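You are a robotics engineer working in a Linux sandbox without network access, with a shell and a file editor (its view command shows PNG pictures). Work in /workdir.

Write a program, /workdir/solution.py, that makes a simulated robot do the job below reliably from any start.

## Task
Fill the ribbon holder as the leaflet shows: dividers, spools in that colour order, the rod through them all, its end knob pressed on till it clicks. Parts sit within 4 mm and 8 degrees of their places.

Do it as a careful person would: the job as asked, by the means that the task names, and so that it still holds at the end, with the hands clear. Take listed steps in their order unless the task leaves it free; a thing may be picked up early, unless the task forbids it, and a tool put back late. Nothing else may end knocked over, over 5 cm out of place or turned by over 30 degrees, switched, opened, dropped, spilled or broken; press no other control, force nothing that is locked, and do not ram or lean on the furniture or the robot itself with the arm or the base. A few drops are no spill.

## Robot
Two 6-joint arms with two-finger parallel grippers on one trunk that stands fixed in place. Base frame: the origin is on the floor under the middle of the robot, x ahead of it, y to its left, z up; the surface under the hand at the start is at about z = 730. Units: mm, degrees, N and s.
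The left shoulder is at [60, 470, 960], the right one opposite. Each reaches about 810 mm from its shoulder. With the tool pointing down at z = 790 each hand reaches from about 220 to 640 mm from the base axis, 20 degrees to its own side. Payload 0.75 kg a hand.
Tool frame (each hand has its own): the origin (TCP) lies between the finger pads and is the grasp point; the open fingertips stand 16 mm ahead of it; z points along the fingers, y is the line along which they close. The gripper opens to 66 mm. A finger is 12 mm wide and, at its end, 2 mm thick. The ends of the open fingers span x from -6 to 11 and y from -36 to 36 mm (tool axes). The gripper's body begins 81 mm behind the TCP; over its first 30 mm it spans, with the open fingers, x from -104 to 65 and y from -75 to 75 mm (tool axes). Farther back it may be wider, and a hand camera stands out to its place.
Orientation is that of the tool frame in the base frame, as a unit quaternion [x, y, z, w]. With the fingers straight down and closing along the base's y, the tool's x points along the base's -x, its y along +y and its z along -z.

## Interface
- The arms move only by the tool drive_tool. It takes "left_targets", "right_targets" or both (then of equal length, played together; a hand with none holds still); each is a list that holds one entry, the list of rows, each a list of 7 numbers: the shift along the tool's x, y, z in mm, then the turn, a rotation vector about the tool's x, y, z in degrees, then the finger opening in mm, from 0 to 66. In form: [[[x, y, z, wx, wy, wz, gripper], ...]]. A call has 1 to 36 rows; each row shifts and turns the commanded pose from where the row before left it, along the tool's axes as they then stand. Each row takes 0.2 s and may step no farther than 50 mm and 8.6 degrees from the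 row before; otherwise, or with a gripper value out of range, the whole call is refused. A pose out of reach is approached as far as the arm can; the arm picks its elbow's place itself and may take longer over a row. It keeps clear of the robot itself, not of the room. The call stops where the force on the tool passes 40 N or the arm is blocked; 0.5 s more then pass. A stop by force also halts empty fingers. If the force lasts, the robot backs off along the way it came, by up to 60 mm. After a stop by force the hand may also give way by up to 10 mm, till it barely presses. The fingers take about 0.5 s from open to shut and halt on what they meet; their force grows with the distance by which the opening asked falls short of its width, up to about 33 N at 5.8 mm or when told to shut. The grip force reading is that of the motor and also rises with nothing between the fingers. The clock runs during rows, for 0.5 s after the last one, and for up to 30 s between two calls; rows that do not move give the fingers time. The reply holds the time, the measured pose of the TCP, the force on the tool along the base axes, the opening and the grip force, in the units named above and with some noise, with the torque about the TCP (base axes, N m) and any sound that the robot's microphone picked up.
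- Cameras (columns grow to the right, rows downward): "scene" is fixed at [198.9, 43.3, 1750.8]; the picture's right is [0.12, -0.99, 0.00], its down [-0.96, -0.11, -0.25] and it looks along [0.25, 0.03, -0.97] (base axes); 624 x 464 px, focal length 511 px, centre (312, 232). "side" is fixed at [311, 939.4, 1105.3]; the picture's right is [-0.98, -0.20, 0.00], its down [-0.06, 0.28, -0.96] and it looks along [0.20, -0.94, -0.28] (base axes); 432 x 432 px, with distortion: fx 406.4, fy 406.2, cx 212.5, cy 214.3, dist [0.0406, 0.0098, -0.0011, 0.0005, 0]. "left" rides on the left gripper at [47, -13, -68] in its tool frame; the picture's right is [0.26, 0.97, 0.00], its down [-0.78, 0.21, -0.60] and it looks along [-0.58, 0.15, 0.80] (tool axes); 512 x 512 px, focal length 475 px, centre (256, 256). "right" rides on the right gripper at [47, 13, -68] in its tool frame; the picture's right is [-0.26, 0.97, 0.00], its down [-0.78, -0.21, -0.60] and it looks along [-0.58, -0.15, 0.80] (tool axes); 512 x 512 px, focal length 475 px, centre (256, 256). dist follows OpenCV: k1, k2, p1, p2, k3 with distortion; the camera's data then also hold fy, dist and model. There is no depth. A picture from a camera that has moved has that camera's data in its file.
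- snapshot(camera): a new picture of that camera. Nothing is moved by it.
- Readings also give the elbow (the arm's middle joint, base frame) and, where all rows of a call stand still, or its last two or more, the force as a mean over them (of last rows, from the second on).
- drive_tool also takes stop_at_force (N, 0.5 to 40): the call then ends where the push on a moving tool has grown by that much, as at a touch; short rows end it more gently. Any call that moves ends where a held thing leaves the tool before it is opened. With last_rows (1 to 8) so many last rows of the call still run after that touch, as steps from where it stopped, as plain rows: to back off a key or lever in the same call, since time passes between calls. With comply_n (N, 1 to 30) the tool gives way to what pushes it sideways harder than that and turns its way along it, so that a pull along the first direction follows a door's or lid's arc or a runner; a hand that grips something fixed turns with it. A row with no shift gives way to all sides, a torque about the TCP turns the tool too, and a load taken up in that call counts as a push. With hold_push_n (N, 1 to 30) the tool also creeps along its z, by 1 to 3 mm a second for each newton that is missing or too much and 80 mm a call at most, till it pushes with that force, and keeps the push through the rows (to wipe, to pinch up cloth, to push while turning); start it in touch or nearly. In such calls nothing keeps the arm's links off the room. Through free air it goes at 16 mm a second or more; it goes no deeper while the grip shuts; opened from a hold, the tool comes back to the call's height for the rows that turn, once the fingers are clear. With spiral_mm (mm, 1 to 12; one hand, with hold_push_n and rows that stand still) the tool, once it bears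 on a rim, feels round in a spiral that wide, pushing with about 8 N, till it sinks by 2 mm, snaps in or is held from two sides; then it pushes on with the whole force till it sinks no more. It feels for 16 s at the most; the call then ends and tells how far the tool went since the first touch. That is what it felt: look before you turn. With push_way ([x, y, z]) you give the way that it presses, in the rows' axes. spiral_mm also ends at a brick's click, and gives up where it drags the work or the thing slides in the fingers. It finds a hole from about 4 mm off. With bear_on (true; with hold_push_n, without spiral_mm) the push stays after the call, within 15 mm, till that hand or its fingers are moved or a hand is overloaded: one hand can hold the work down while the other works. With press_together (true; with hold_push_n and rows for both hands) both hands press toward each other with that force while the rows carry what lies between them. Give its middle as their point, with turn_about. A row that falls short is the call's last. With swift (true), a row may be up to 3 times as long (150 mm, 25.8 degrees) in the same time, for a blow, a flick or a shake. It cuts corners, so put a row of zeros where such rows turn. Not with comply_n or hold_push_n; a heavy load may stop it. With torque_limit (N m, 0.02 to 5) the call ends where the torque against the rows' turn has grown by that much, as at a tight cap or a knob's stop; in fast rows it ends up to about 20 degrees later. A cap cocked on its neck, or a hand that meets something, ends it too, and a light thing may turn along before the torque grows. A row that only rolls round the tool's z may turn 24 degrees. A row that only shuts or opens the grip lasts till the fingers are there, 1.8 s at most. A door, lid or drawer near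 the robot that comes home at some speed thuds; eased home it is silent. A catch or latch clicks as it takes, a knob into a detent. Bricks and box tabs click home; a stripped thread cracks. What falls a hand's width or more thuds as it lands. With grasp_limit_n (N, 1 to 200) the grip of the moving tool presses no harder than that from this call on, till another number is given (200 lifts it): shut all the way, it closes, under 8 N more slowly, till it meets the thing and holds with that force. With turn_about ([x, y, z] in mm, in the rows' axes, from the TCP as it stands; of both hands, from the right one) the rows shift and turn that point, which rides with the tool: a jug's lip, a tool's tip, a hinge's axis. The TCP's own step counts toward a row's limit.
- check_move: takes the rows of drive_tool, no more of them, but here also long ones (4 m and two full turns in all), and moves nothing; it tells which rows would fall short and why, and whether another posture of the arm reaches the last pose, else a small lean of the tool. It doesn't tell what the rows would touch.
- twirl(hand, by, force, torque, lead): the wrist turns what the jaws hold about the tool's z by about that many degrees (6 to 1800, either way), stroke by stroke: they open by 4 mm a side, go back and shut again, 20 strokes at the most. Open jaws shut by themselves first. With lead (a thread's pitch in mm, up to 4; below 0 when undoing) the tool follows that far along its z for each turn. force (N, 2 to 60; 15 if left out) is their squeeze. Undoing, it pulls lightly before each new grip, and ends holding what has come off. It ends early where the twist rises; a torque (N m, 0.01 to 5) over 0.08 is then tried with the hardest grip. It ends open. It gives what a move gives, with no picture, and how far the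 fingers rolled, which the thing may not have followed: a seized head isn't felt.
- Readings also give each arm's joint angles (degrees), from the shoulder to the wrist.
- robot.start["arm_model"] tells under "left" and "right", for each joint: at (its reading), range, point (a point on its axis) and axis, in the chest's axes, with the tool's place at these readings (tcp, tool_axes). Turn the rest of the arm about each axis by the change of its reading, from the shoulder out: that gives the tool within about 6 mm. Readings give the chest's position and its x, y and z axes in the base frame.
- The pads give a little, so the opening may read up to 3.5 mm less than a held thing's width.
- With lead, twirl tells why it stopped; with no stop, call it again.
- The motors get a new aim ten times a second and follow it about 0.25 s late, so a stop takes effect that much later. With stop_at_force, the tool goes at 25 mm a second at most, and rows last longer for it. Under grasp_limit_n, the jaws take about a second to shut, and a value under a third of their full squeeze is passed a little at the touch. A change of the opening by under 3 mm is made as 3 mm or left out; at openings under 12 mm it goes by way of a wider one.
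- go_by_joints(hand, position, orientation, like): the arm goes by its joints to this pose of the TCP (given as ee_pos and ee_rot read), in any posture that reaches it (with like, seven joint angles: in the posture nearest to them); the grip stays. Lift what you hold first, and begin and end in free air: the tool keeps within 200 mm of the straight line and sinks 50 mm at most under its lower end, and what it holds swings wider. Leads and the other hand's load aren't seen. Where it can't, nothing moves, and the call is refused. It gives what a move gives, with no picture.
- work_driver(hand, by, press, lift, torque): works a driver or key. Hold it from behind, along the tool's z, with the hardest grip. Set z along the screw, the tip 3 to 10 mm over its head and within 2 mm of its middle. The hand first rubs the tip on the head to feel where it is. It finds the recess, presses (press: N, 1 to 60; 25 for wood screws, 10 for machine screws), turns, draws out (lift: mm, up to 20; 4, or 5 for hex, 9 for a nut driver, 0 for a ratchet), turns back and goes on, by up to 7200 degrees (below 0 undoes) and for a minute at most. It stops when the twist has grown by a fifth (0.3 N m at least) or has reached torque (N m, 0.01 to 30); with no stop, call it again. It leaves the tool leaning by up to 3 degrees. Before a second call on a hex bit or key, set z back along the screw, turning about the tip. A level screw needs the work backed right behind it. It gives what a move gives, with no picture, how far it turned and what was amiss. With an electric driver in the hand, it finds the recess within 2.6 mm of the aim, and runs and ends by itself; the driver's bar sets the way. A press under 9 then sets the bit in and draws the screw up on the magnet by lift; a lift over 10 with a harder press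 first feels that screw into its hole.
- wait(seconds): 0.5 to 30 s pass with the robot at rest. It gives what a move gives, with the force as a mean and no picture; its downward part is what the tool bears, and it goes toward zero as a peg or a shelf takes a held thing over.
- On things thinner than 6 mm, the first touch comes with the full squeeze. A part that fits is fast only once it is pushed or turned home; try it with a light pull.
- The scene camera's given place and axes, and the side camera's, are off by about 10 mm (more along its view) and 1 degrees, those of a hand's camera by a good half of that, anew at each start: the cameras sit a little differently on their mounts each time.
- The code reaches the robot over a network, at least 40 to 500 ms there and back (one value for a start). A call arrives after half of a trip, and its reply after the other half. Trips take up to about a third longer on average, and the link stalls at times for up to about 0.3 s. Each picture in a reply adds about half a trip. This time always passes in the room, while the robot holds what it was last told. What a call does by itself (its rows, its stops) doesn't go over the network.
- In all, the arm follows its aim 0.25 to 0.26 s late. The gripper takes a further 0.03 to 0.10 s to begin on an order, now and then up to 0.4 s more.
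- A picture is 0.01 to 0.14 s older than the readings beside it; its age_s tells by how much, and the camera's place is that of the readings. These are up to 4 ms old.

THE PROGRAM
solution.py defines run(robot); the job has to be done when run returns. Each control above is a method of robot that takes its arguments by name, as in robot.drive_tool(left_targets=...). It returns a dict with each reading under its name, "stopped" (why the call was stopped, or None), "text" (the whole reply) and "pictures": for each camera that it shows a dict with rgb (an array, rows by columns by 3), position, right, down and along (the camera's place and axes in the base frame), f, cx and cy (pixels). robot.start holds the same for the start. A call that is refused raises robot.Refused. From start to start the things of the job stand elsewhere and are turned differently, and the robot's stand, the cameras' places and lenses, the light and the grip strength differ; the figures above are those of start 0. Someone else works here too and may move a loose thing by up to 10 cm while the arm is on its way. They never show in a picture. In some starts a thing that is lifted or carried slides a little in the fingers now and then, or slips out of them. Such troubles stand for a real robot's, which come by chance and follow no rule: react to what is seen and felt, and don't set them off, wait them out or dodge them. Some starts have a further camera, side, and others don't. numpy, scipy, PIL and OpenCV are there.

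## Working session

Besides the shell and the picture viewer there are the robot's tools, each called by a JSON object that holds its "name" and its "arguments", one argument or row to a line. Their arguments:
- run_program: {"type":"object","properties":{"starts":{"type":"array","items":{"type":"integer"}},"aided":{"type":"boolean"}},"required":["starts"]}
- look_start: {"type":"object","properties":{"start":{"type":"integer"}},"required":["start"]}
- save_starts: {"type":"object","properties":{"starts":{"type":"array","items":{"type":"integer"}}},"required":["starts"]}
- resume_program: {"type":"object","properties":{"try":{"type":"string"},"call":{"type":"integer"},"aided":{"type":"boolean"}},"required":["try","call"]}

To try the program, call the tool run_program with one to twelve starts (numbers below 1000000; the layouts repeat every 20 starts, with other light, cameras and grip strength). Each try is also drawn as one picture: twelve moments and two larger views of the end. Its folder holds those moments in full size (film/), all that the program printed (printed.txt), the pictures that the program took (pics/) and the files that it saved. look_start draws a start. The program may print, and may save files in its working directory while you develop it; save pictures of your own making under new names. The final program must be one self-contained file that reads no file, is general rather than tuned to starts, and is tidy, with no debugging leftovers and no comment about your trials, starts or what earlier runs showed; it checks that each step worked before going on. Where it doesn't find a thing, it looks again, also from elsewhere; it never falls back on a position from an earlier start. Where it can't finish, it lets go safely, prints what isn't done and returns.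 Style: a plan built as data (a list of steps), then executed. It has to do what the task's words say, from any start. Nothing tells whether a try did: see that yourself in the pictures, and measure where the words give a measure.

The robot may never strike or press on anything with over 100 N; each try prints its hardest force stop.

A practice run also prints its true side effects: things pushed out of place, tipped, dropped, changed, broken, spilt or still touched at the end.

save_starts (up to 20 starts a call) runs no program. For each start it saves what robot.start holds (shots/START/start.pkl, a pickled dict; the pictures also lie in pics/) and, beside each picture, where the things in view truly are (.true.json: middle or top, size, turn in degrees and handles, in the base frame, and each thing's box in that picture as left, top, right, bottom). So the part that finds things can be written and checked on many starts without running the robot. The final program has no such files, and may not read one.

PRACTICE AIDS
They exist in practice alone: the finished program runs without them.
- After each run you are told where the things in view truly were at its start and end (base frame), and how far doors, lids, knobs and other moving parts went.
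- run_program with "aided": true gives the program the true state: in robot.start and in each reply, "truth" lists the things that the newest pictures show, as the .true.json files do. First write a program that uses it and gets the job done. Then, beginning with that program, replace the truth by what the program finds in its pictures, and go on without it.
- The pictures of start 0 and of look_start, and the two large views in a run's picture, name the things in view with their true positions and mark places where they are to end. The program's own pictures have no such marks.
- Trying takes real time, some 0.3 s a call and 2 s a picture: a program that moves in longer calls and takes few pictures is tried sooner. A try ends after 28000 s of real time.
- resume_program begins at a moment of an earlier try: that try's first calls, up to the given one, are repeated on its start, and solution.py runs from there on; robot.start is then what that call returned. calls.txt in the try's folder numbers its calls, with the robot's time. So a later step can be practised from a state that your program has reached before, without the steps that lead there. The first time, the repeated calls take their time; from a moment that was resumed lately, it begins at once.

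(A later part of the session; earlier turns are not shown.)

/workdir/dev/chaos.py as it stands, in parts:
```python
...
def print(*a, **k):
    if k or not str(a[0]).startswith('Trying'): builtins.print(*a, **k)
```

{"name": "run_program", "arguments": {
  "starts": [500,501,502,503,504,505,506,507,508,509,510,511]
}}

```text
start 500: the program ran to its end; ended at 1115 s after 653 calls; force stops 0; side effects: none; picture: runs/072_start500/film.png
truly, at the start (base frame, mm): ribbon spool middle [380.0, -25.0, 765.0], turned 0.0 degrees; ribbon spool middle [380.0, -181.0, 765.0], turned 0.0 degrees; ribbon spool middle [380.0, -129.0, 765.0], turned 0.0 degrees; ribbon spool middle [380.0, 27.0, 765.0], turned 0.0 degrees; ribbon spool middle [380.0, -77.0, 765.0], turned 0.0 degrees; divider middle [530.0, -68.0, 759.0], turned -90.0 degrees; divider middle [530.0, -108.0, 759.0], turned -90.0 degrees; divider middle [530.0, -148.0, 759.0], turned -90.0 degrees; divider middle [530.0, -188.0, 759.0], turned -90.0 degrees; spool rod middle [360.0, 324.0, 757.0], turned -179.0 degrees; end knob middle [346.0, 133.0, 748.0], turned 7.0 degrees; ribbon work board middle [450.0, 122.0, 744.0], turned -90.0 degrees; ribbon holder middle [490.0, 122.0, 767.0], turned -90.0 degrees
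truly, at the end (base frame, mm): ribbon spool middle [486.0, 178.0, 775.0], turned -179.0 degrees; ribbon spool middle [490.0, 149.0, 775.0], turned 1.0 degrees; ribbon spool middle [491.0, 120.0, 775.0], turned 0.0 degrees; ribbon spool middle [491.0, 94.0, 775.0], turned -179.0 degrees; ribbon spool middle [492.0, 65.0, 775.0], turned -179.0 degrees; divider middle [489.0, 163.0, 769.0], turned -89.0 degrees; divider middle [489.0, 135.0, 769.0], turned -89.0 degrees; divider middle [490.0, 106.0, 769.0], turned -89.0 degrees; divider middle [490.0, 79.0, 769.0], turned -89.0 degrees; spool rod middle [489.0, 124.0, 774.0], turned -163.0 degrees; end knob middle [490.0, 35.0, 774.0], turned -179.0 degrees; leaf pane middle [446.0, 608.0, 739.0], turned 0.0 degrees; leaf pane middle [444.0, 692.0, 739.0], turned -94.0 degrees; leaf pane middle [552.0, 596.0, 739.0], turned 144.0 degrees; leaf pane middle [545.0, 674.0, 739.0], turned 38.0 degrees
The ribbon holder is filled.

start 501: the program ran to its end; ended at 945 s after 520 calls; force stops 0; side effects: none; picture: runs/072_start501/film.png
truly, at the start (base frame, mm): ribbon spool middle [330.0, 25.0, 765.0], turned 0.0 degrees; ribbon spool middle [330.0, -131.0, 765.0], turned 0.0 degrees; ribbon spool middle [330.0, -79.0, 765.0], turned 0.0 degrees; ribbon spool middle [330.0, 77.0, 765.0], turned 0.0 degrees; ribbon spool middle [330.0, -27.0, 765.0], turned 0.0 degrees; divider middle [480.0, -18.0, 759.0], turned -90.0 degrees; divider middle [480.0, -58.0, 759.0], turned -90.0 degrees; divider middle [480.0, -98.0, 759.0], turned -90.0 degrees; divider middle [480.0, -138.0, 759.0], turned -90.0 degrees; spool rod middle [310.0, 374.0, 757.0], turned -179.0 degrees; end knob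 middle [325.0, 231.0, 748.0], turned 84.0 degrees; ribbon holder middle [440.0, 172.0, 767.0], turned -90.0 degrees; ribbon work board middle [400.0, 172.0, 744.0], turned -90.0 degrees; ribbon holder leaflet middle [722.0, 95.0, 863.0], turned -88.0 degrees
truly, at the end (base frame, mm): ribbon spool middle [442.0, 225.0, 775.0], turned -180.0 degrees; ribbon spool middle [439.0, 196.0, 775.0], turned -1.0 degrees; ribbon spool middle [438.0, 168.0, 775.0], turned 179.0 degrees; ribbon spool middle [440.0, 139.0, 775.0], turned -1.0 degrees; ribbon spool middle [438.0, 113.0, 775.0], turned -1.0 degrees; divider middle [442.0, 210.0, 769.0], turned -91.0 degrees; divider middle [441.0, 182.0, 769.0], turned -91.0 degrees; divider middle [441.0, 154.0, 769.0], turned -91.0 degrees; divider middle [440.0, 126.0, 769.0], turned 89.0 degrees; spool rod middle [441.0, 172.0, 774.0], turned -164.0 degrees; end knob middle [441.0, 82.0, 774.0], turned 180.0 degrees; leaf pane middle [396.0, 658.0, 739.0], turned 0.0 degrees; leaf pane middle [394.0, 742.0, 739.0], turned -94.0 degrees; leaf pane middle [502.0, 646.0, 739.0], turned 144.0 degrees; leaf pane middle [495.0, 724.0, 739.0], turned 38.0 degrees; ribbon work board middle [400.0, 172.0, 744.0], turned -90.0 degrees
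The ribbon holder is filled.

start 502: the program ran to its end; ended at 1041 s after 591 calls; force stops 0; side effects: none; picture: runs/072_start502/film.png
truly, at the start (base frame, mm): ribbon spool middle [380.0, -25.0, 765.0], turned 0.0 degrees; ribbon spool middle [380.0, -181.0, 765.0], turned 0.0 degrees; ribbon spool middle [380.0, -129.0, 765.0], turned 0.0 degrees; ribbon spool middle [380.0, 27.0, 765.0], turned 0.0 degrees; ribbon spool middle [380.0, -77.0, 765.0], turned 0.0 degrees; divider middle [530.0, -68.0, 759.0], turned -90.0 degrees; divider middle [530.0, -108.0, 759.0], turned -90.0 degrees; divider middle [530.0, -148.0, 759.0], turned -90.0 degrees; divider middle [530.0, -188.0, 759.0], turned -90.0 degrees; spool rod middle [360.0, 324.0, 757.0], turned -179.0 degrees; end knob middle [407.0, 85.0, 748.0], turned 68.0 degrees; ribbon holder middle [490.0, 122.0, 767.0], turned -90.0 degrees; ribbon work board middle [450.0, 122.0, 744.0], turned -90.0 degrees; ribbon holder leaflet middle [796.0, 98.0, 863.0], turned -94.0 degrees
truly, at the end (base frame, mm): ribbon spool middle [491.0, 175.0, 775.0], turned -179.0 degrees; ribbon spool middle [494.0, 147.0, 775.0], turned 1.0 degrees; ribbon spool middle [491.0, 118.0, 775.0], turned 1.0 degrees; ribbon spool middle [494.0, 90.0, 775.0], turned 1.0 degrees; ribbon spool middle [493.0, 61.0, 775.0], turned -179.0 degrees; divider middle [493.0, 159.0, 769.0], turned -89.0 degrees; divider middle [493.0, 131.0, 769.0], turned -89.0 degrees; divider middle [494.0, 103.0, 769.0], turned -89.0 degrees; divider middle [495.0, 75.0, 769.0], turned -89.0 degrees; spool rod middle [493.0, 121.0, 774.0], turned -163.0 degrees; end knob middle [494.0, 32.0, 774.0], turned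 -179.0 degrees; leaf pane middle [446.0, 608.0, 739.0], turned 0.0 degrees; leaf pane middle [444.0, 692.0, 739.0], turned -94.0 degrees; leaf pane middle [552.0, 596.0, 739.0], turned 144.0 degrees; leaf pane middle [545.0, 674.0, 739.0], turned 38.0 degrees
The ribbon holder is filled.

start 503: the program ran to its end; ended at 789 s after 524 calls; force stops 0; side effects: none; picture: runs/072_start503/film.png
truly, at the start (base frame, mm): ribbon spool middle [330.0, -125.0, 765.0], turned 0.0 degrees; ribbon spool middle [330.0, -281.0, 765.0], turned 0.0 degrees; ribbon spool middle [330.0, -229.0, 765.0], turned 0.0 degrees; ribbon spool middle [330.0, -73.0, 765.0], turned 0.0 degrees; ribbon spool middle [330.0, -177.0, 765.0], turned 0.0 degrees; divider middle [480.0, -168.0, 759.0], turned -90.0 degrees; divider middle [480.0, -208.0, 759.0], turned -90.0 degrees; divider middle [480.0, -248.0, 759.0], turned -90.0 degrees; divider middle [480.0, -288.0, 759.0], turned -90.0 degrees; spool rod middle [310.0, 224.0, 757.0], turned -179.0 degrees; end knob middle [354.0, -19.0, 748.0], turned -73.0 degrees; ribbon holder middle [440.0, 22.0, 767.0], turned -90.0 degrees; ribbon work board middle [400.0, 22.0, 744.0], turned -90.0 degrees; ribbon holder leaflet middle [738.0, 3.0, 863.0], turned -103.0 degrees
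truly, at the end (base frame, mm): ribbon spool middle [441.0, 79.0, 775.0], turned -1.0 degrees; ribbon spool middle [444.0, 50.0, 775.0], turned -1.0 degrees; ribbon spool middle [444.0, 23.0, 775.0], turned 0.0 degrees; ribbon spool middle [443.0, -6.0, 775.0], turned -2.0 degrees; ribbon spool middle [438.0, -35.0, 775.0], turned 0.0 degrees; divider middle [442.0, 65.0, 769.0], turned -91.0 degrees; divider middle [442.0, 36.0, 769.0], turned -91.0 degrees; divider middle [442.0, 9.0, 769.0], turned -91.0 degrees; divider middle [441.0, -20.0, 769.0], turned -91.0 degrees; spool rod middle [441.0, 26.0, 774.0], turned -165.0 degrees; end knob middle [440.0, -63.0, 774.0], turned 179.0 degrees
The ribbon holder is filled.

start 504: the program ran to its end; ended at 1078 s after 714 calls; force stops 0; side effects: none; picture: runs/072_start504/film.png
truly, at the start (base frame, mm): ribbon spool middle [430.0, -25.0, 765.0], turned 0.0 degrees; ribbon spool middle [430.0, -181.0, 765.0], turned 0.0 degrees; ribbon spool middle [430.0, -129.0, 765.0], turned 0.0 degrees; ribbon spool middle [430.0, 27.0, 765.0], turned 0.0 degrees; ribbon spool middle [430.0, -77.0, 765.0], turned 0.0 degrees; divider middle [580.0, -68.0, 759.0], turned -90.0 degrees; divider middle [580.0, -108.0, 759.0], turned -90.0 degrees; divider middle [580.0, -148.0, 759.0], turned -90.0 degrees; divider middle [580.0, -188.0, 759.0], turned -90.0 degrees; spool rod middle [410.0, 324.0, 757.0], turned -179.0 degrees; end knob middle [432.0, 172.0, 748.0], turned -152.0 degrees; ribbon work board middle [500.0, 122.0, 744.0], turned -90.0 degrees; ribbon holder middle [540.0, 122.0, 767.0], turned -90.0 degrees
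truly, at the end (base frame, mm): ribbon spool middle [537.0, 174.0, 775.0], turned -179.0 degrees; ribbon spool middle [542.0, 145.0, 775.0], turned 0.0 degrees; ribbon spool middle [541.0, 117.0, 775.0], turned 0.0 degrees; ribbon spool middle [542.0, 88.0, 775.0], turned -180.0 degrees; ribbon spool middle [542.0, 61.0, 775.0], turned 180.0 degrees; divider middle [539.0, 159.0, 769.0], turned -89.0 degrees; divider middle [540.0, 132.0, 769.0], turned -89.0 degrees; divider middle [540.0, 104.0, 769.0], turned -89.0 degrees; divider middle [540.0, 75.0, 769.0], turned -89.0 degrees; spool rod middle [539.0, 121.0, 774.0], turned -163.0 degrees; end knob middle [541.0, 32.0, 774.0], turned 1.0 degrees
The ribbon holder is filled.

start 505: the program ran to its end; ended at 1203 s after 858 calls; force stops 0; side effects: none; picture: runs/072_start505/film.png
truly, at the start (base frame, mm): ribbon spool middle [330.0, -25.0, 765.0], turned 0.0 degrees; ribbon spool middle [330.0, -181.0, 765.0], turned 0.0 degrees; ribbon spool middle [330.0, -129.0, 765.0], turned 0.0 degrees; ribbon spool middle [330.0, 27.0, 765.0], turned 0.0 degrees; ribbon spool middle [330.0, -77.0, 765.0], turned 0.0 degrees; divider middle [480.0, -68.0, 759.0], turned -90.0 degrees; divider middle [480.0, -108.0, 759.0], turned -90.0 degrees; divider middle [480.0, -148.0, 759.0], turned -90.0 degrees; divider middle [480.0, -188.0, 759.0], turned -90.0 degrees; spool rod middle [310.0, 324.0, 757.0], turned -179.0 degrees; end knob middle [384.0, 14.0, 749.0], turned 179.0 degrees; ribbon holder middle [440.0, 122.0, 767.0], turned -90.0 degrees; ribbon work board middle [400.0, 122.0, 744.0], turned -90.0 degrees; ribbon holder leaflet middle [705.0, 7.0, 863.0], turned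 -93.0 degrees
truly, at the end (base frame, mm): ribbon spool middle [441.0, 171.0, 775.0], turned 179.0 degrees; ribbon spool middle [441.0, 144.0, 775.0], turned -2.0 degrees; ribbon spool middle [444.0, 116.0, 775.0], turned -1.0 degrees; ribbon spool middle [440.0, 87.0, 775.0], turned 177.0 degrees; ribbon spool middle [438.0, 58.0, 775.0], turned 177.0 degrees; divider middle [444.0, 158.0, 769.0], turned -92.0 degrees; divider middle [443.0, 129.0, 769.0], turned 88.0 degrees; divider middle [442.0, 102.0, 769.0], turned 88.0 degrees; divider middle [441.0, 74.0, 769.0], turned 88.0 degrees; spool rod middle [442.0, 119.0, 774.0], turned -166.0 degrees; end knob middle [439.0, 30.0, 774.0], turned -2.0 degrees; leaf pane middle [396.0, 608.0, 739.0], turned 0.0 degrees; leaf pane middle [502.0, 596.0, 739.0], turned 144.0 degrees
The ribbon holder is filled.

start 506: the program ran to its end; ended at 901 s after 588 calls; force stops 0; side effects: none; picture: runs/072_start506/film.png
truly, at the start (base frame, mm): ribbon spool middle [380.0, -75.0, 765.0], turned 0.0 degrees; ribbon spool middle [380.0, -231.0, 765.0], turned 0.0 degrees; ribbon spool middle [380.0, -179.0, 765.0], turned 0.0 degrees; ribbon spool middle [380.0, -23.0, 765.0], turned 0.0 degrees; ribbon spool middle [380.0, -127.0, 765.0], turned 0.0 degrees; divider middle [530.0, -118.0, 759.0], turned -90.0 degrees; divider middle [530.0, -158.0, 759.0], turned -90.0 degrees; divider middle [530.0, -198.0, 759.0], turned -90.0 degrees; divider middle [530.0, -238.0, 759.0], turned -90.0 degrees; spool rod middle [360.0, 274.0, 757.0], turned -179.0 degrees; end knob middle [350.0, 47.0, 748.0], turned 52.0 degrees; ribbon work board middle [450.0, 72.0, 744.0], turned -90.0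 degrees; ribbon holder middle [490.0, 72.0, 767.0], turned -90.0 degrees
truly, at the end (base frame, mm): ribbon spool middle [495.0, 137.0, 775.0], turned 174.0 degrees; ribbon spool middle [494.0, 108.0, 775.0], turned -3.0 degrees; ribbon spool middle [492.0, 82.0, 775.0], turned -2.0 degrees; ribbon spool middle [495.0, 53.0, 775.0], turned -180.0 degrees; ribbon spool middle [494.0, 26.0, 775.0], turned -3.0 degrees; divider middle [496.0, 124.0, 769.0], turned -92.0 degrees; divider middle [494.0, 96.0, 769.0], turned -92.0 degrees; divider middle [493.0, 68.0, 769.0], turned -92.0 degrees; divider middle [493.0, 40.0, 769.0], turned -92.0 degrees; spool rod middle [493.0, 86.0, 774.0], turned -168.0 degrees; end knob middle [490.0, -3.0, 774.0], turned 178.0 degrees; leaf pane middle [446.0, 558.0, 739.0], turned 0.0 degrees; leaf pane middle [444.0, 642.0, 739.0], turned -94.0 degrees; leaf pane middle [552.0, 546.0, 739.0], turned 144.0 degrees; leaf pane middle [545.0, 624.0, 739.0], turned 38.0 degrees
The ribbon holder is filled.

start 507: the program ran to its end; ended at 1108 s after 573 calls; force stops 0; side effects: none; picture: runs/072_start507/film.png
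truly, at the start (base frame, mm): ribbon spool middle [380.0, -25.0, 765.0], turned 0.0 degrees; ribbon spool middle [380.0, -181.0, 765.0], turned 0.0 degrees; ribbon spool middle [380.0, -129.0, 765.0], turned 0.0 degrees; ribbon spool middle [380.0, 27.0, 765.0], turned 0.0 degrees; ribbon spool middle [380.0, -77.0, 765.0], turned 0.0 degrees; divider middle [530.0, -68.0, 759.0], turned -90.0 degrees; divider middle [530.0, -108.0, 759.0], turned -90.0 degrees; divider middle [530.0, -148.0, 759.0], turned -90.0 degrees; divider middle [530.0, -188.0, 759.0], turned -90.0 degrees; spool rod middle [360.0, 324.0, 757.0], turned -179.0 degrees; end knob middle [374.0, 146.0, 748.0], turned 86.0 degrees; ribbon work board middle [450.0, 122.0, 744.0], turned -90.0 degrees; ribbon holder middle [490.0, 122.0, 767.0], turned -90.0 degrees
truly, at the end (base frame, mm): ribbon spool middle [489.0, 175.0, 775.0], turned -180.0 degrees; ribbon spool middle [492.0, 146.0, 775.0], turned 1.0 degrees; ribbon spool middle [493.0, 118.0, 775.0], turned 1.0 degrees; ribbon spool middle [491.0, 89.0, 775.0], turned 180.0 degrees; ribbon spool middle [493.0, 62.0, 775.0], turned -179.0 degrees; divider middle [491.0, 160.0, 769.0], turned -90.0 degrees; divider middle [491.0, 132.0, 769.0], turned -90.0 degrees; divider middle [492.0, 104.0, 769.0], turned -90.0 degrees; divider middle [492.0, 76.0, 769.0], turned -90.0 degrees; spool rod middle [490.0, 122.0, 774.0], turned -164.0 degrees; end knob middle [491.0, 33.0, 774.0], turned 0.0 degrees; leaf pane middle [446.0, 608.0, 739.0], turned 0.0 degrees; leaf pane middle [444.0, 692.0, 739.0], turned -94.0 degrees; leaf pane middle [552.0, 596.0, 739.0], turned 144.0 degrees; leaf pane middle [545.0, 674.0, 739.0], turned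 38.0 degrees
Trying to lay the yellow spool in its bay: the yellow spool slipped out of the fingers.
The ribbon holder is filled.

start 508: the program ran to its end; ended at 939 s after 587 calls; force stops 0; side effects: none; picture: runs/072_start508/film.png
truly, at the start (base frame, mm): ribbon spool middle [330.0, -25.0, 765.0], turned 0.0 degrees; ribbon spool middle [330.0, -181.0, 765.0], turned 0.0 degrees; ribbon spool middle [330.0, -129.0, 765.0], turned 0.0 degrees; ribbon spool middle [330.0, 27.0, 765.0], turned 0.0 degrees; ribbon spool middle [330.0, -77.0, 765.0], turned 0.0 degrees; divider middle [480.0, -68.0, 759.0], turned -90.0 degrees; divider middle [480.0, -108.0, 759.0], turned -90.0 degrees; divider middle [480.0, -148.0, 759.0], turned -90.0 degrees; divider middle [480.0, -188.0, 759.0], turned -90.0 degrees; spool rod middle [310.0, 324.0, 757.0], turned -179.0 degrees; end knob middle [364.0, 163.0, 748.0], turned 170.0 degrees; ribbon holder middle [440.0, 122.0, 767.0], turned -90.0 degrees; ribbon work board middle [400.0, 122.0, 744.0], turned -90.0 degrees
truly, at the end (base frame, mm): ribbon spool middle [438.0, 179.0, 775.0], turned 178.0 degrees; ribbon spool middle [441.0, 153.0, 775.0], turned -1.0 degrees; ribbon spool middle [439.0, 125.0, 775.0], turned -2.0 degrees; ribbon spool middle [439.0, 97.0, 775.0], turned -1.0 degrees; ribbon spool middle [436.0, 68.0, 775.0], turned 178.0 degrees; divider middle [440.0, 167.0, 769.0], turned -91.0 degrees; divider middle [440.0, 139.0, 769.0], turned 89.0 degrees; divider middle [440.0, 111.0, 769.0], turned 89.0 degrees; divider middle [440.0, 82.0, 769.0], turned 89.0 degrees; spool rod middle [440.0, 129.0, 774.0], turned -165.0 degrees; end knob middle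 [438.0, 39.0, 774.0], turned -1.0 degrees; leaf pane middle [396.0, 608.0, 739.0], turned 0.0 degrees; leaf pane middle [394.0, 692.0, 739.0], turned -94.0 degrees; leaf pane middle [502.0, 596.0, 739.0], turned 144.0 degrees; leaf pane middle [495.0, 674.0, 739.0], turned 38.0 degrees
The ribbon holder is filled.

start 509: the program ran to its end; ended at 1013 s after 638 calls; force stops 0; side effects: none; picture: runs/072_start509/film.png
truly, at the start (base frame, mm): ribbon spool middle [330.0, 25.0, 765.0], turned 0.0 degrees; ribbon spool middle [330.0, -131.0, 765.0], turned 0.0 degrees; ribbon spool middle [330.0, -79.0, 765.0], turned 0.0 degrees; ribbon spool middle [330.0, 77.0, 765.0], turned 0.0 degrees; ribbon spool middle [330.0, -27.0, 765.0], turned 0.0 degrees; divider middle [480.0, -18.0, 759.0], turned -90.0 degrees; divider middle [480.0, -58.0, 759.0], turned -90.0 degrees; divider middle [480.0, -98.0, 759.0], turned -90.0 degrees; divider middle [480.0, -138.0, 759.0], turned -90.0 degrees; spool rod middle [310.0, 374.0, 757.0], turned -179.0 degrees; end knob middle [333.0, 235.0, 748.0], turned 75.0 degrees; ribbon holder middle [440.0, 172.0, 767.0], turned -90.0 degrees; ribbon work board middle [400.0, 172.0, 744.0], turned -90.0 degrees; ribbon holder leaflet middle [733.0, 229.0, 863.0], turned -98.0 degrees
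truly, at the end (base frame, mm): ribbon spool middle [441.0, 226.0, 775.0], turned -1.0 degrees; ribbon spool middle [438.0, 197.0, 775.0], turned 0.0 degrees; ribbon spool middle [440.0, 169.0, 775.0], turned -180.0 degrees; ribbon spool middle [439.0, 142.0, 775.0], turned 0.0 degrees; ribbon spool middle [442.0, 114.0, 775.0], turned -180.0 degrees; divider middle [441.0, 212.0, 769.0], turned -90.0 degrees; divider middle [440.0, 183.0, 769.0], turned -90.0 degrees; divider middle [441.0, 155.0, 769.0], turned -90.0 degrees; divider middle [441.0, 127.0, 769.0], turned 90.0 degrees; spool rod middle [440.0, 173.0, 774.0], turned -163.0 degrees; end knob middle [441.0, 83.0, 774.0], turned -180.0 degrees; leaf pane middle [396.0, 658.0, 739.0], turned 0.0 degrees; leaf pane middle [393.0, 742.0, 739.0], turned -94.0 degrees; leaf pane middle [501.0, 647.0, 739.0], turned 144.0 degrees; leaf pane middle [494.0, 724.0, 739.0], turned 38.0 degrees; ribbon holder middle [440.0, 169.0, 767.0], turned -90.0 degrees
The ribbon holder is filled.

start 510: the program ran to its end; ended at 581 s after 408 calls; force stops 0; side effects: none; picture: runs/072_start510/film.png
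truly, at the start (base frame, mm): ribbon spool middle [330.0, -175.0, 765.0], turned 0.0 degrees; ribbon spool middle [330.0, -331.0, 765.0], turned 0.0 degrees; ribbon spool middle [330.0, -279.0, 765.0], turned 0.0 degrees; ribbon spool middle [330.0, -123.0, 765.0], turned 0.0 degrees; ribbon spool middle [330.0, -227.0, 765.0], turned 0.0 degrees; divider middle [480.0, -218.0, 759.0], turned -90.0 degrees; divider middle [480.0, -258.0, 759.0], turned -90.0 degrees; divider middle [480.0, -298.0, 759.0], turned -90.0 degrees; divider middle [480.0, -338.0, 759.0], turned -90.0 degrees; spool rod middle [310.0, 174.0, 757.0], turned -179.0 degrees; end knob middle [348.0, -66.0, 748.0], turned 163.0 degrees; ribbon holder middle [440.0, -28.0, 767.0], turned -90.0 degrees; ribbon work board middle [400.0, -28.0, 744.0], turned -90.0 degrees; ribbon holder leaflet middle [717.0, 8.0, 863.0], turned -86.0 degrees
truly, at the end (base frame, mm): ribbon spool middle [444.0, 22.0, 775.0], turned -1.0 degrees; ribbon spool middle [444.0, -6.0, 775.0], turned -1.0 degrees; ribbon spool middle [440.0, -34.0, 775.0], turned -1.0 degrees; ribbon spool middle [440.0, -62.0, 775.0], turned -3.0 degrees; ribbon spool middle [441.0, -91.0, 775.0], turned -2.0 degrees; divider middle [444.0, 8.0, 769.0], turned -92.0 degrees; divider middle [442.0, -19.0, 769.0], turned -92.0 degrees; divider middle [441.0, -47.0, 769.0], turned -92.0 degrees; divider middle [441.0, -76.0, 769.0], turned -92.0 degrees; spool rod middle [442.0, -30.0, 774.0], turned -166.0 degrees; end knob middle [438.0, -120.0, 774.0], turned 178.0 degrees; leaf pane middle [396.0, 458.0, 739.0], turned 0.0 degrees; leaf pane middle [394.0, 542.0, 739.0], turned -94.0 degrees; leaf pane middle [495.0, 524.0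, 739.0], turned 38.0 degrees; leaf pane middle [502.0, 446.0, 739.0], turned 144.0 degrees; leaf frame middle [510.0, 708.0, 736.0], turned -90.0 degrees
The ribbon holder is filled.

start 511: the program ran to its end; ended at 809 s after 541 calls; force stops 0; side effects: none; picture: runs/072_start511/film.png
truly, at the start (base frame, mm): ribbon spool middle [380.0, -75.0, 765.0], turned 0.0 degrees; ribbon spool middle [380.0, -231.0, 765.0], turned 0.0 degrees; ribbon spool middle [380.0, -179.0, 765.0], turned 0.0 degrees; ribbon spool middle [380.0, -23.0, 765.0], turned 0.0 degrees; ribbon spool middle [380.0, -127.0, 765.0], turned 0.0 degrees; divider middle [530.0, -118.0, 759.0], turned -90.0 degrees; divider middle [530.0, -158.0, 759.0], turned -90.0 degrees; divider middle [530.0, -198.0, 759.0], turned -90.0 degrees; divider middle [530.0, -238.0, 759.0], turned -90.0 degrees; spool rod middle [360.0, 274.0, 757.0], turned -179.0 degrees; end knob middle [416.0, 110.0, 749.0], turned 37.0 degrees; ribbon work board middle [450.0, 72.0, 744.0], turned -90.0 degrees; ribbon holder middle [490.0, 72.0, 767.0], turned -90.0 degrees
truly, at the end (base frame, mm): ribbon spool middle [493.0, 127.0, 775.0], turned 176.0 degrees; ribbon spool middle [492.0, 99.0, 775.0], turned -3.0 degrees; ribbon spool middle [490.0, 70.0, 775.0], turned -4.0 degrees; ribbon spool middle [487.0, 43.0, 775.0], turned 176.0 degrees; ribbon spool middle [488.0, 13.0, 775.0], turned 0.0 degrees; divider middle [494.0, 111.0, 769.0], turned -94.0 degrees; divider middle [492.0, 84.0, 769.0], turned -94.0 degrees; divider middle [490.0, 56.0, 769.0], turned -94.0 degrees; divider middle [488.0, 28.0, 769.0], turned -94.0 degrees; spool rod middle [492.0, 74.0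, 774.0], turned -168.0 degrees; end knob middle [485.0, -16.0, 774.0], turned 176.0 degrees
The ribbon holder is filled.
```

```bash
cd /workdir; cp solution.py final_072.py; ls runs/072_start511 | head; cat > tmp/chk.py <<'E'
import numpy as np
# spools, dividers (x,y), holder turn, rod, knob as reported at the end of run 072
D={500:([(486,178),(490,149),(491,120),(491,94),(492,65)],[(489,163),(489,135),(490,106),(490,79)],-89,(489,124),(490,35)),
501:([(442,225),(439,196),(438,168),(440,139),(438,113)],[(442,210),(441,182),(441,154),(440,126)],-91,(441,172),(441,82)),
502:([(491,175),(494,147),(491,118),(494,90),(493,61)],[(493,159),(493,131),(494,103),(495,75)],-89,(493,121),(494,32)),
503:([(441,79),(444,50),(444,23),(443,-6),(438,-35)],[(442,65),(442,36),(442,9),(441,-20)],-91,(441,26),(440,-63)),
504:([(537,174),(542,145),(541,117),(542,88),(542,61)],[(539,159),(540,132),(540,104),(540,75)],-89,(539,121),(541,32)),
505:([(441,171),(441,144),(444,116),(440,87),(438,58)],[(444,158),(443,129),(442,102),(441,74)],-92,(442,119),(439,30)),
506:([(495,137),(494,108),(492,82),(495,53),(494,26)],[(496,124),(494,96),(493,68),(493,40)],-92,(493,86),(490,-3)),
507:([(489,175),(492,146),(493,118),(491,89),(493,62)],[(491,160),(491,132),(492,104),(492,76)],-90,(490,122),(491,33)),
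508:([(438,179),(441,153),(439,125),(439,97),(436,68)],[(440,167),(440,139),(440,111),(440,82)],-91,(440,129),(438,39)),
509:([(441,226),(438,197),(440,169),(439,142),(442,114)],[(441,212),(440,183),(441,155),(441,127)],-90,(440,173),(441,83)),
510:([(444,22),(444,-6),(440,-34),(440,-62),(441,-91)],[(444,8),(442,-19),(441,-47),(441,-76)],-92,(442,-30),(438,-120)),
511:([(493,127),(492,99),(490,70),(487,43),(488,13)],[(494,111),(492,84),(490,56),(488,28)],-94,(492,74),(485,-16))}
def chk(D):
  for k,(s,d,a,r,kn) in D.items():
    o=np.mean(d,0); t=np.radians(a+90); R=np.array([[np.cos(t),-np.sin(t)],[np.sin(t),np.cos(t)]])
    f=lambda p:(np.array(p)-o)@R
    ds=f(s)-[(0,y) for y in (56,28,0,-28,-56)]; dd=f(d)-[(0,y) for y in (42,14,-14,-42)]
    print(k,'spool %.1f div %.1f'%(np.hypot(*ds.T).max(),np.hypot(*dd.T).max()),'rod',f(r).round(1),'knob-rod %.1f'%np.hypot(*(np.array(r)-kn)))
if __name__=='__main__': chk(D)
E
python3 tmp/chk.py
```

```text
calls.txt
film
film.png
pics
printed.txt
solution.py
500 spool 2.8 div 0.8 rod [-0.4  3.3] knob-rod 89.0
501 spool 3.0 div 0.3 rod [-0.1  4. ] knob-rod 90.0
502 spool 2.9 div 0.5 rod [-0.7  4. ] knob-rod 89.0
503 spool 3.2 div 0.7 rod [-0.8  3.5] knob-rod 89.0
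504 spool 2.8 div 0.7 rod [-0.7  3.5] knob-rod 89.0
505 spool 3.5 div 0.7 rod [-0.6  3.2] knob-rod 89.1
506 spool 2.2 div 0.5 rod [-1.1  4. ] knob-rod 89.1
507 spool 2.7 div 0.5 rod [-1.5  4. ] knob-rod 89.0
508 spool 3.4 div 1.1 rod [-0.1  4.2] knob-rod 90.0
509 spool 2.8 div 0.8 rod [-0.8  3.8] knob-rod 90.0
510 spool 2.1 div 0.7 rod [-0.1  3.5] knob-rod 90.1
511 spool 2.4 div 0.7 rod [0.7 4.3] knob-rod 90.3
```

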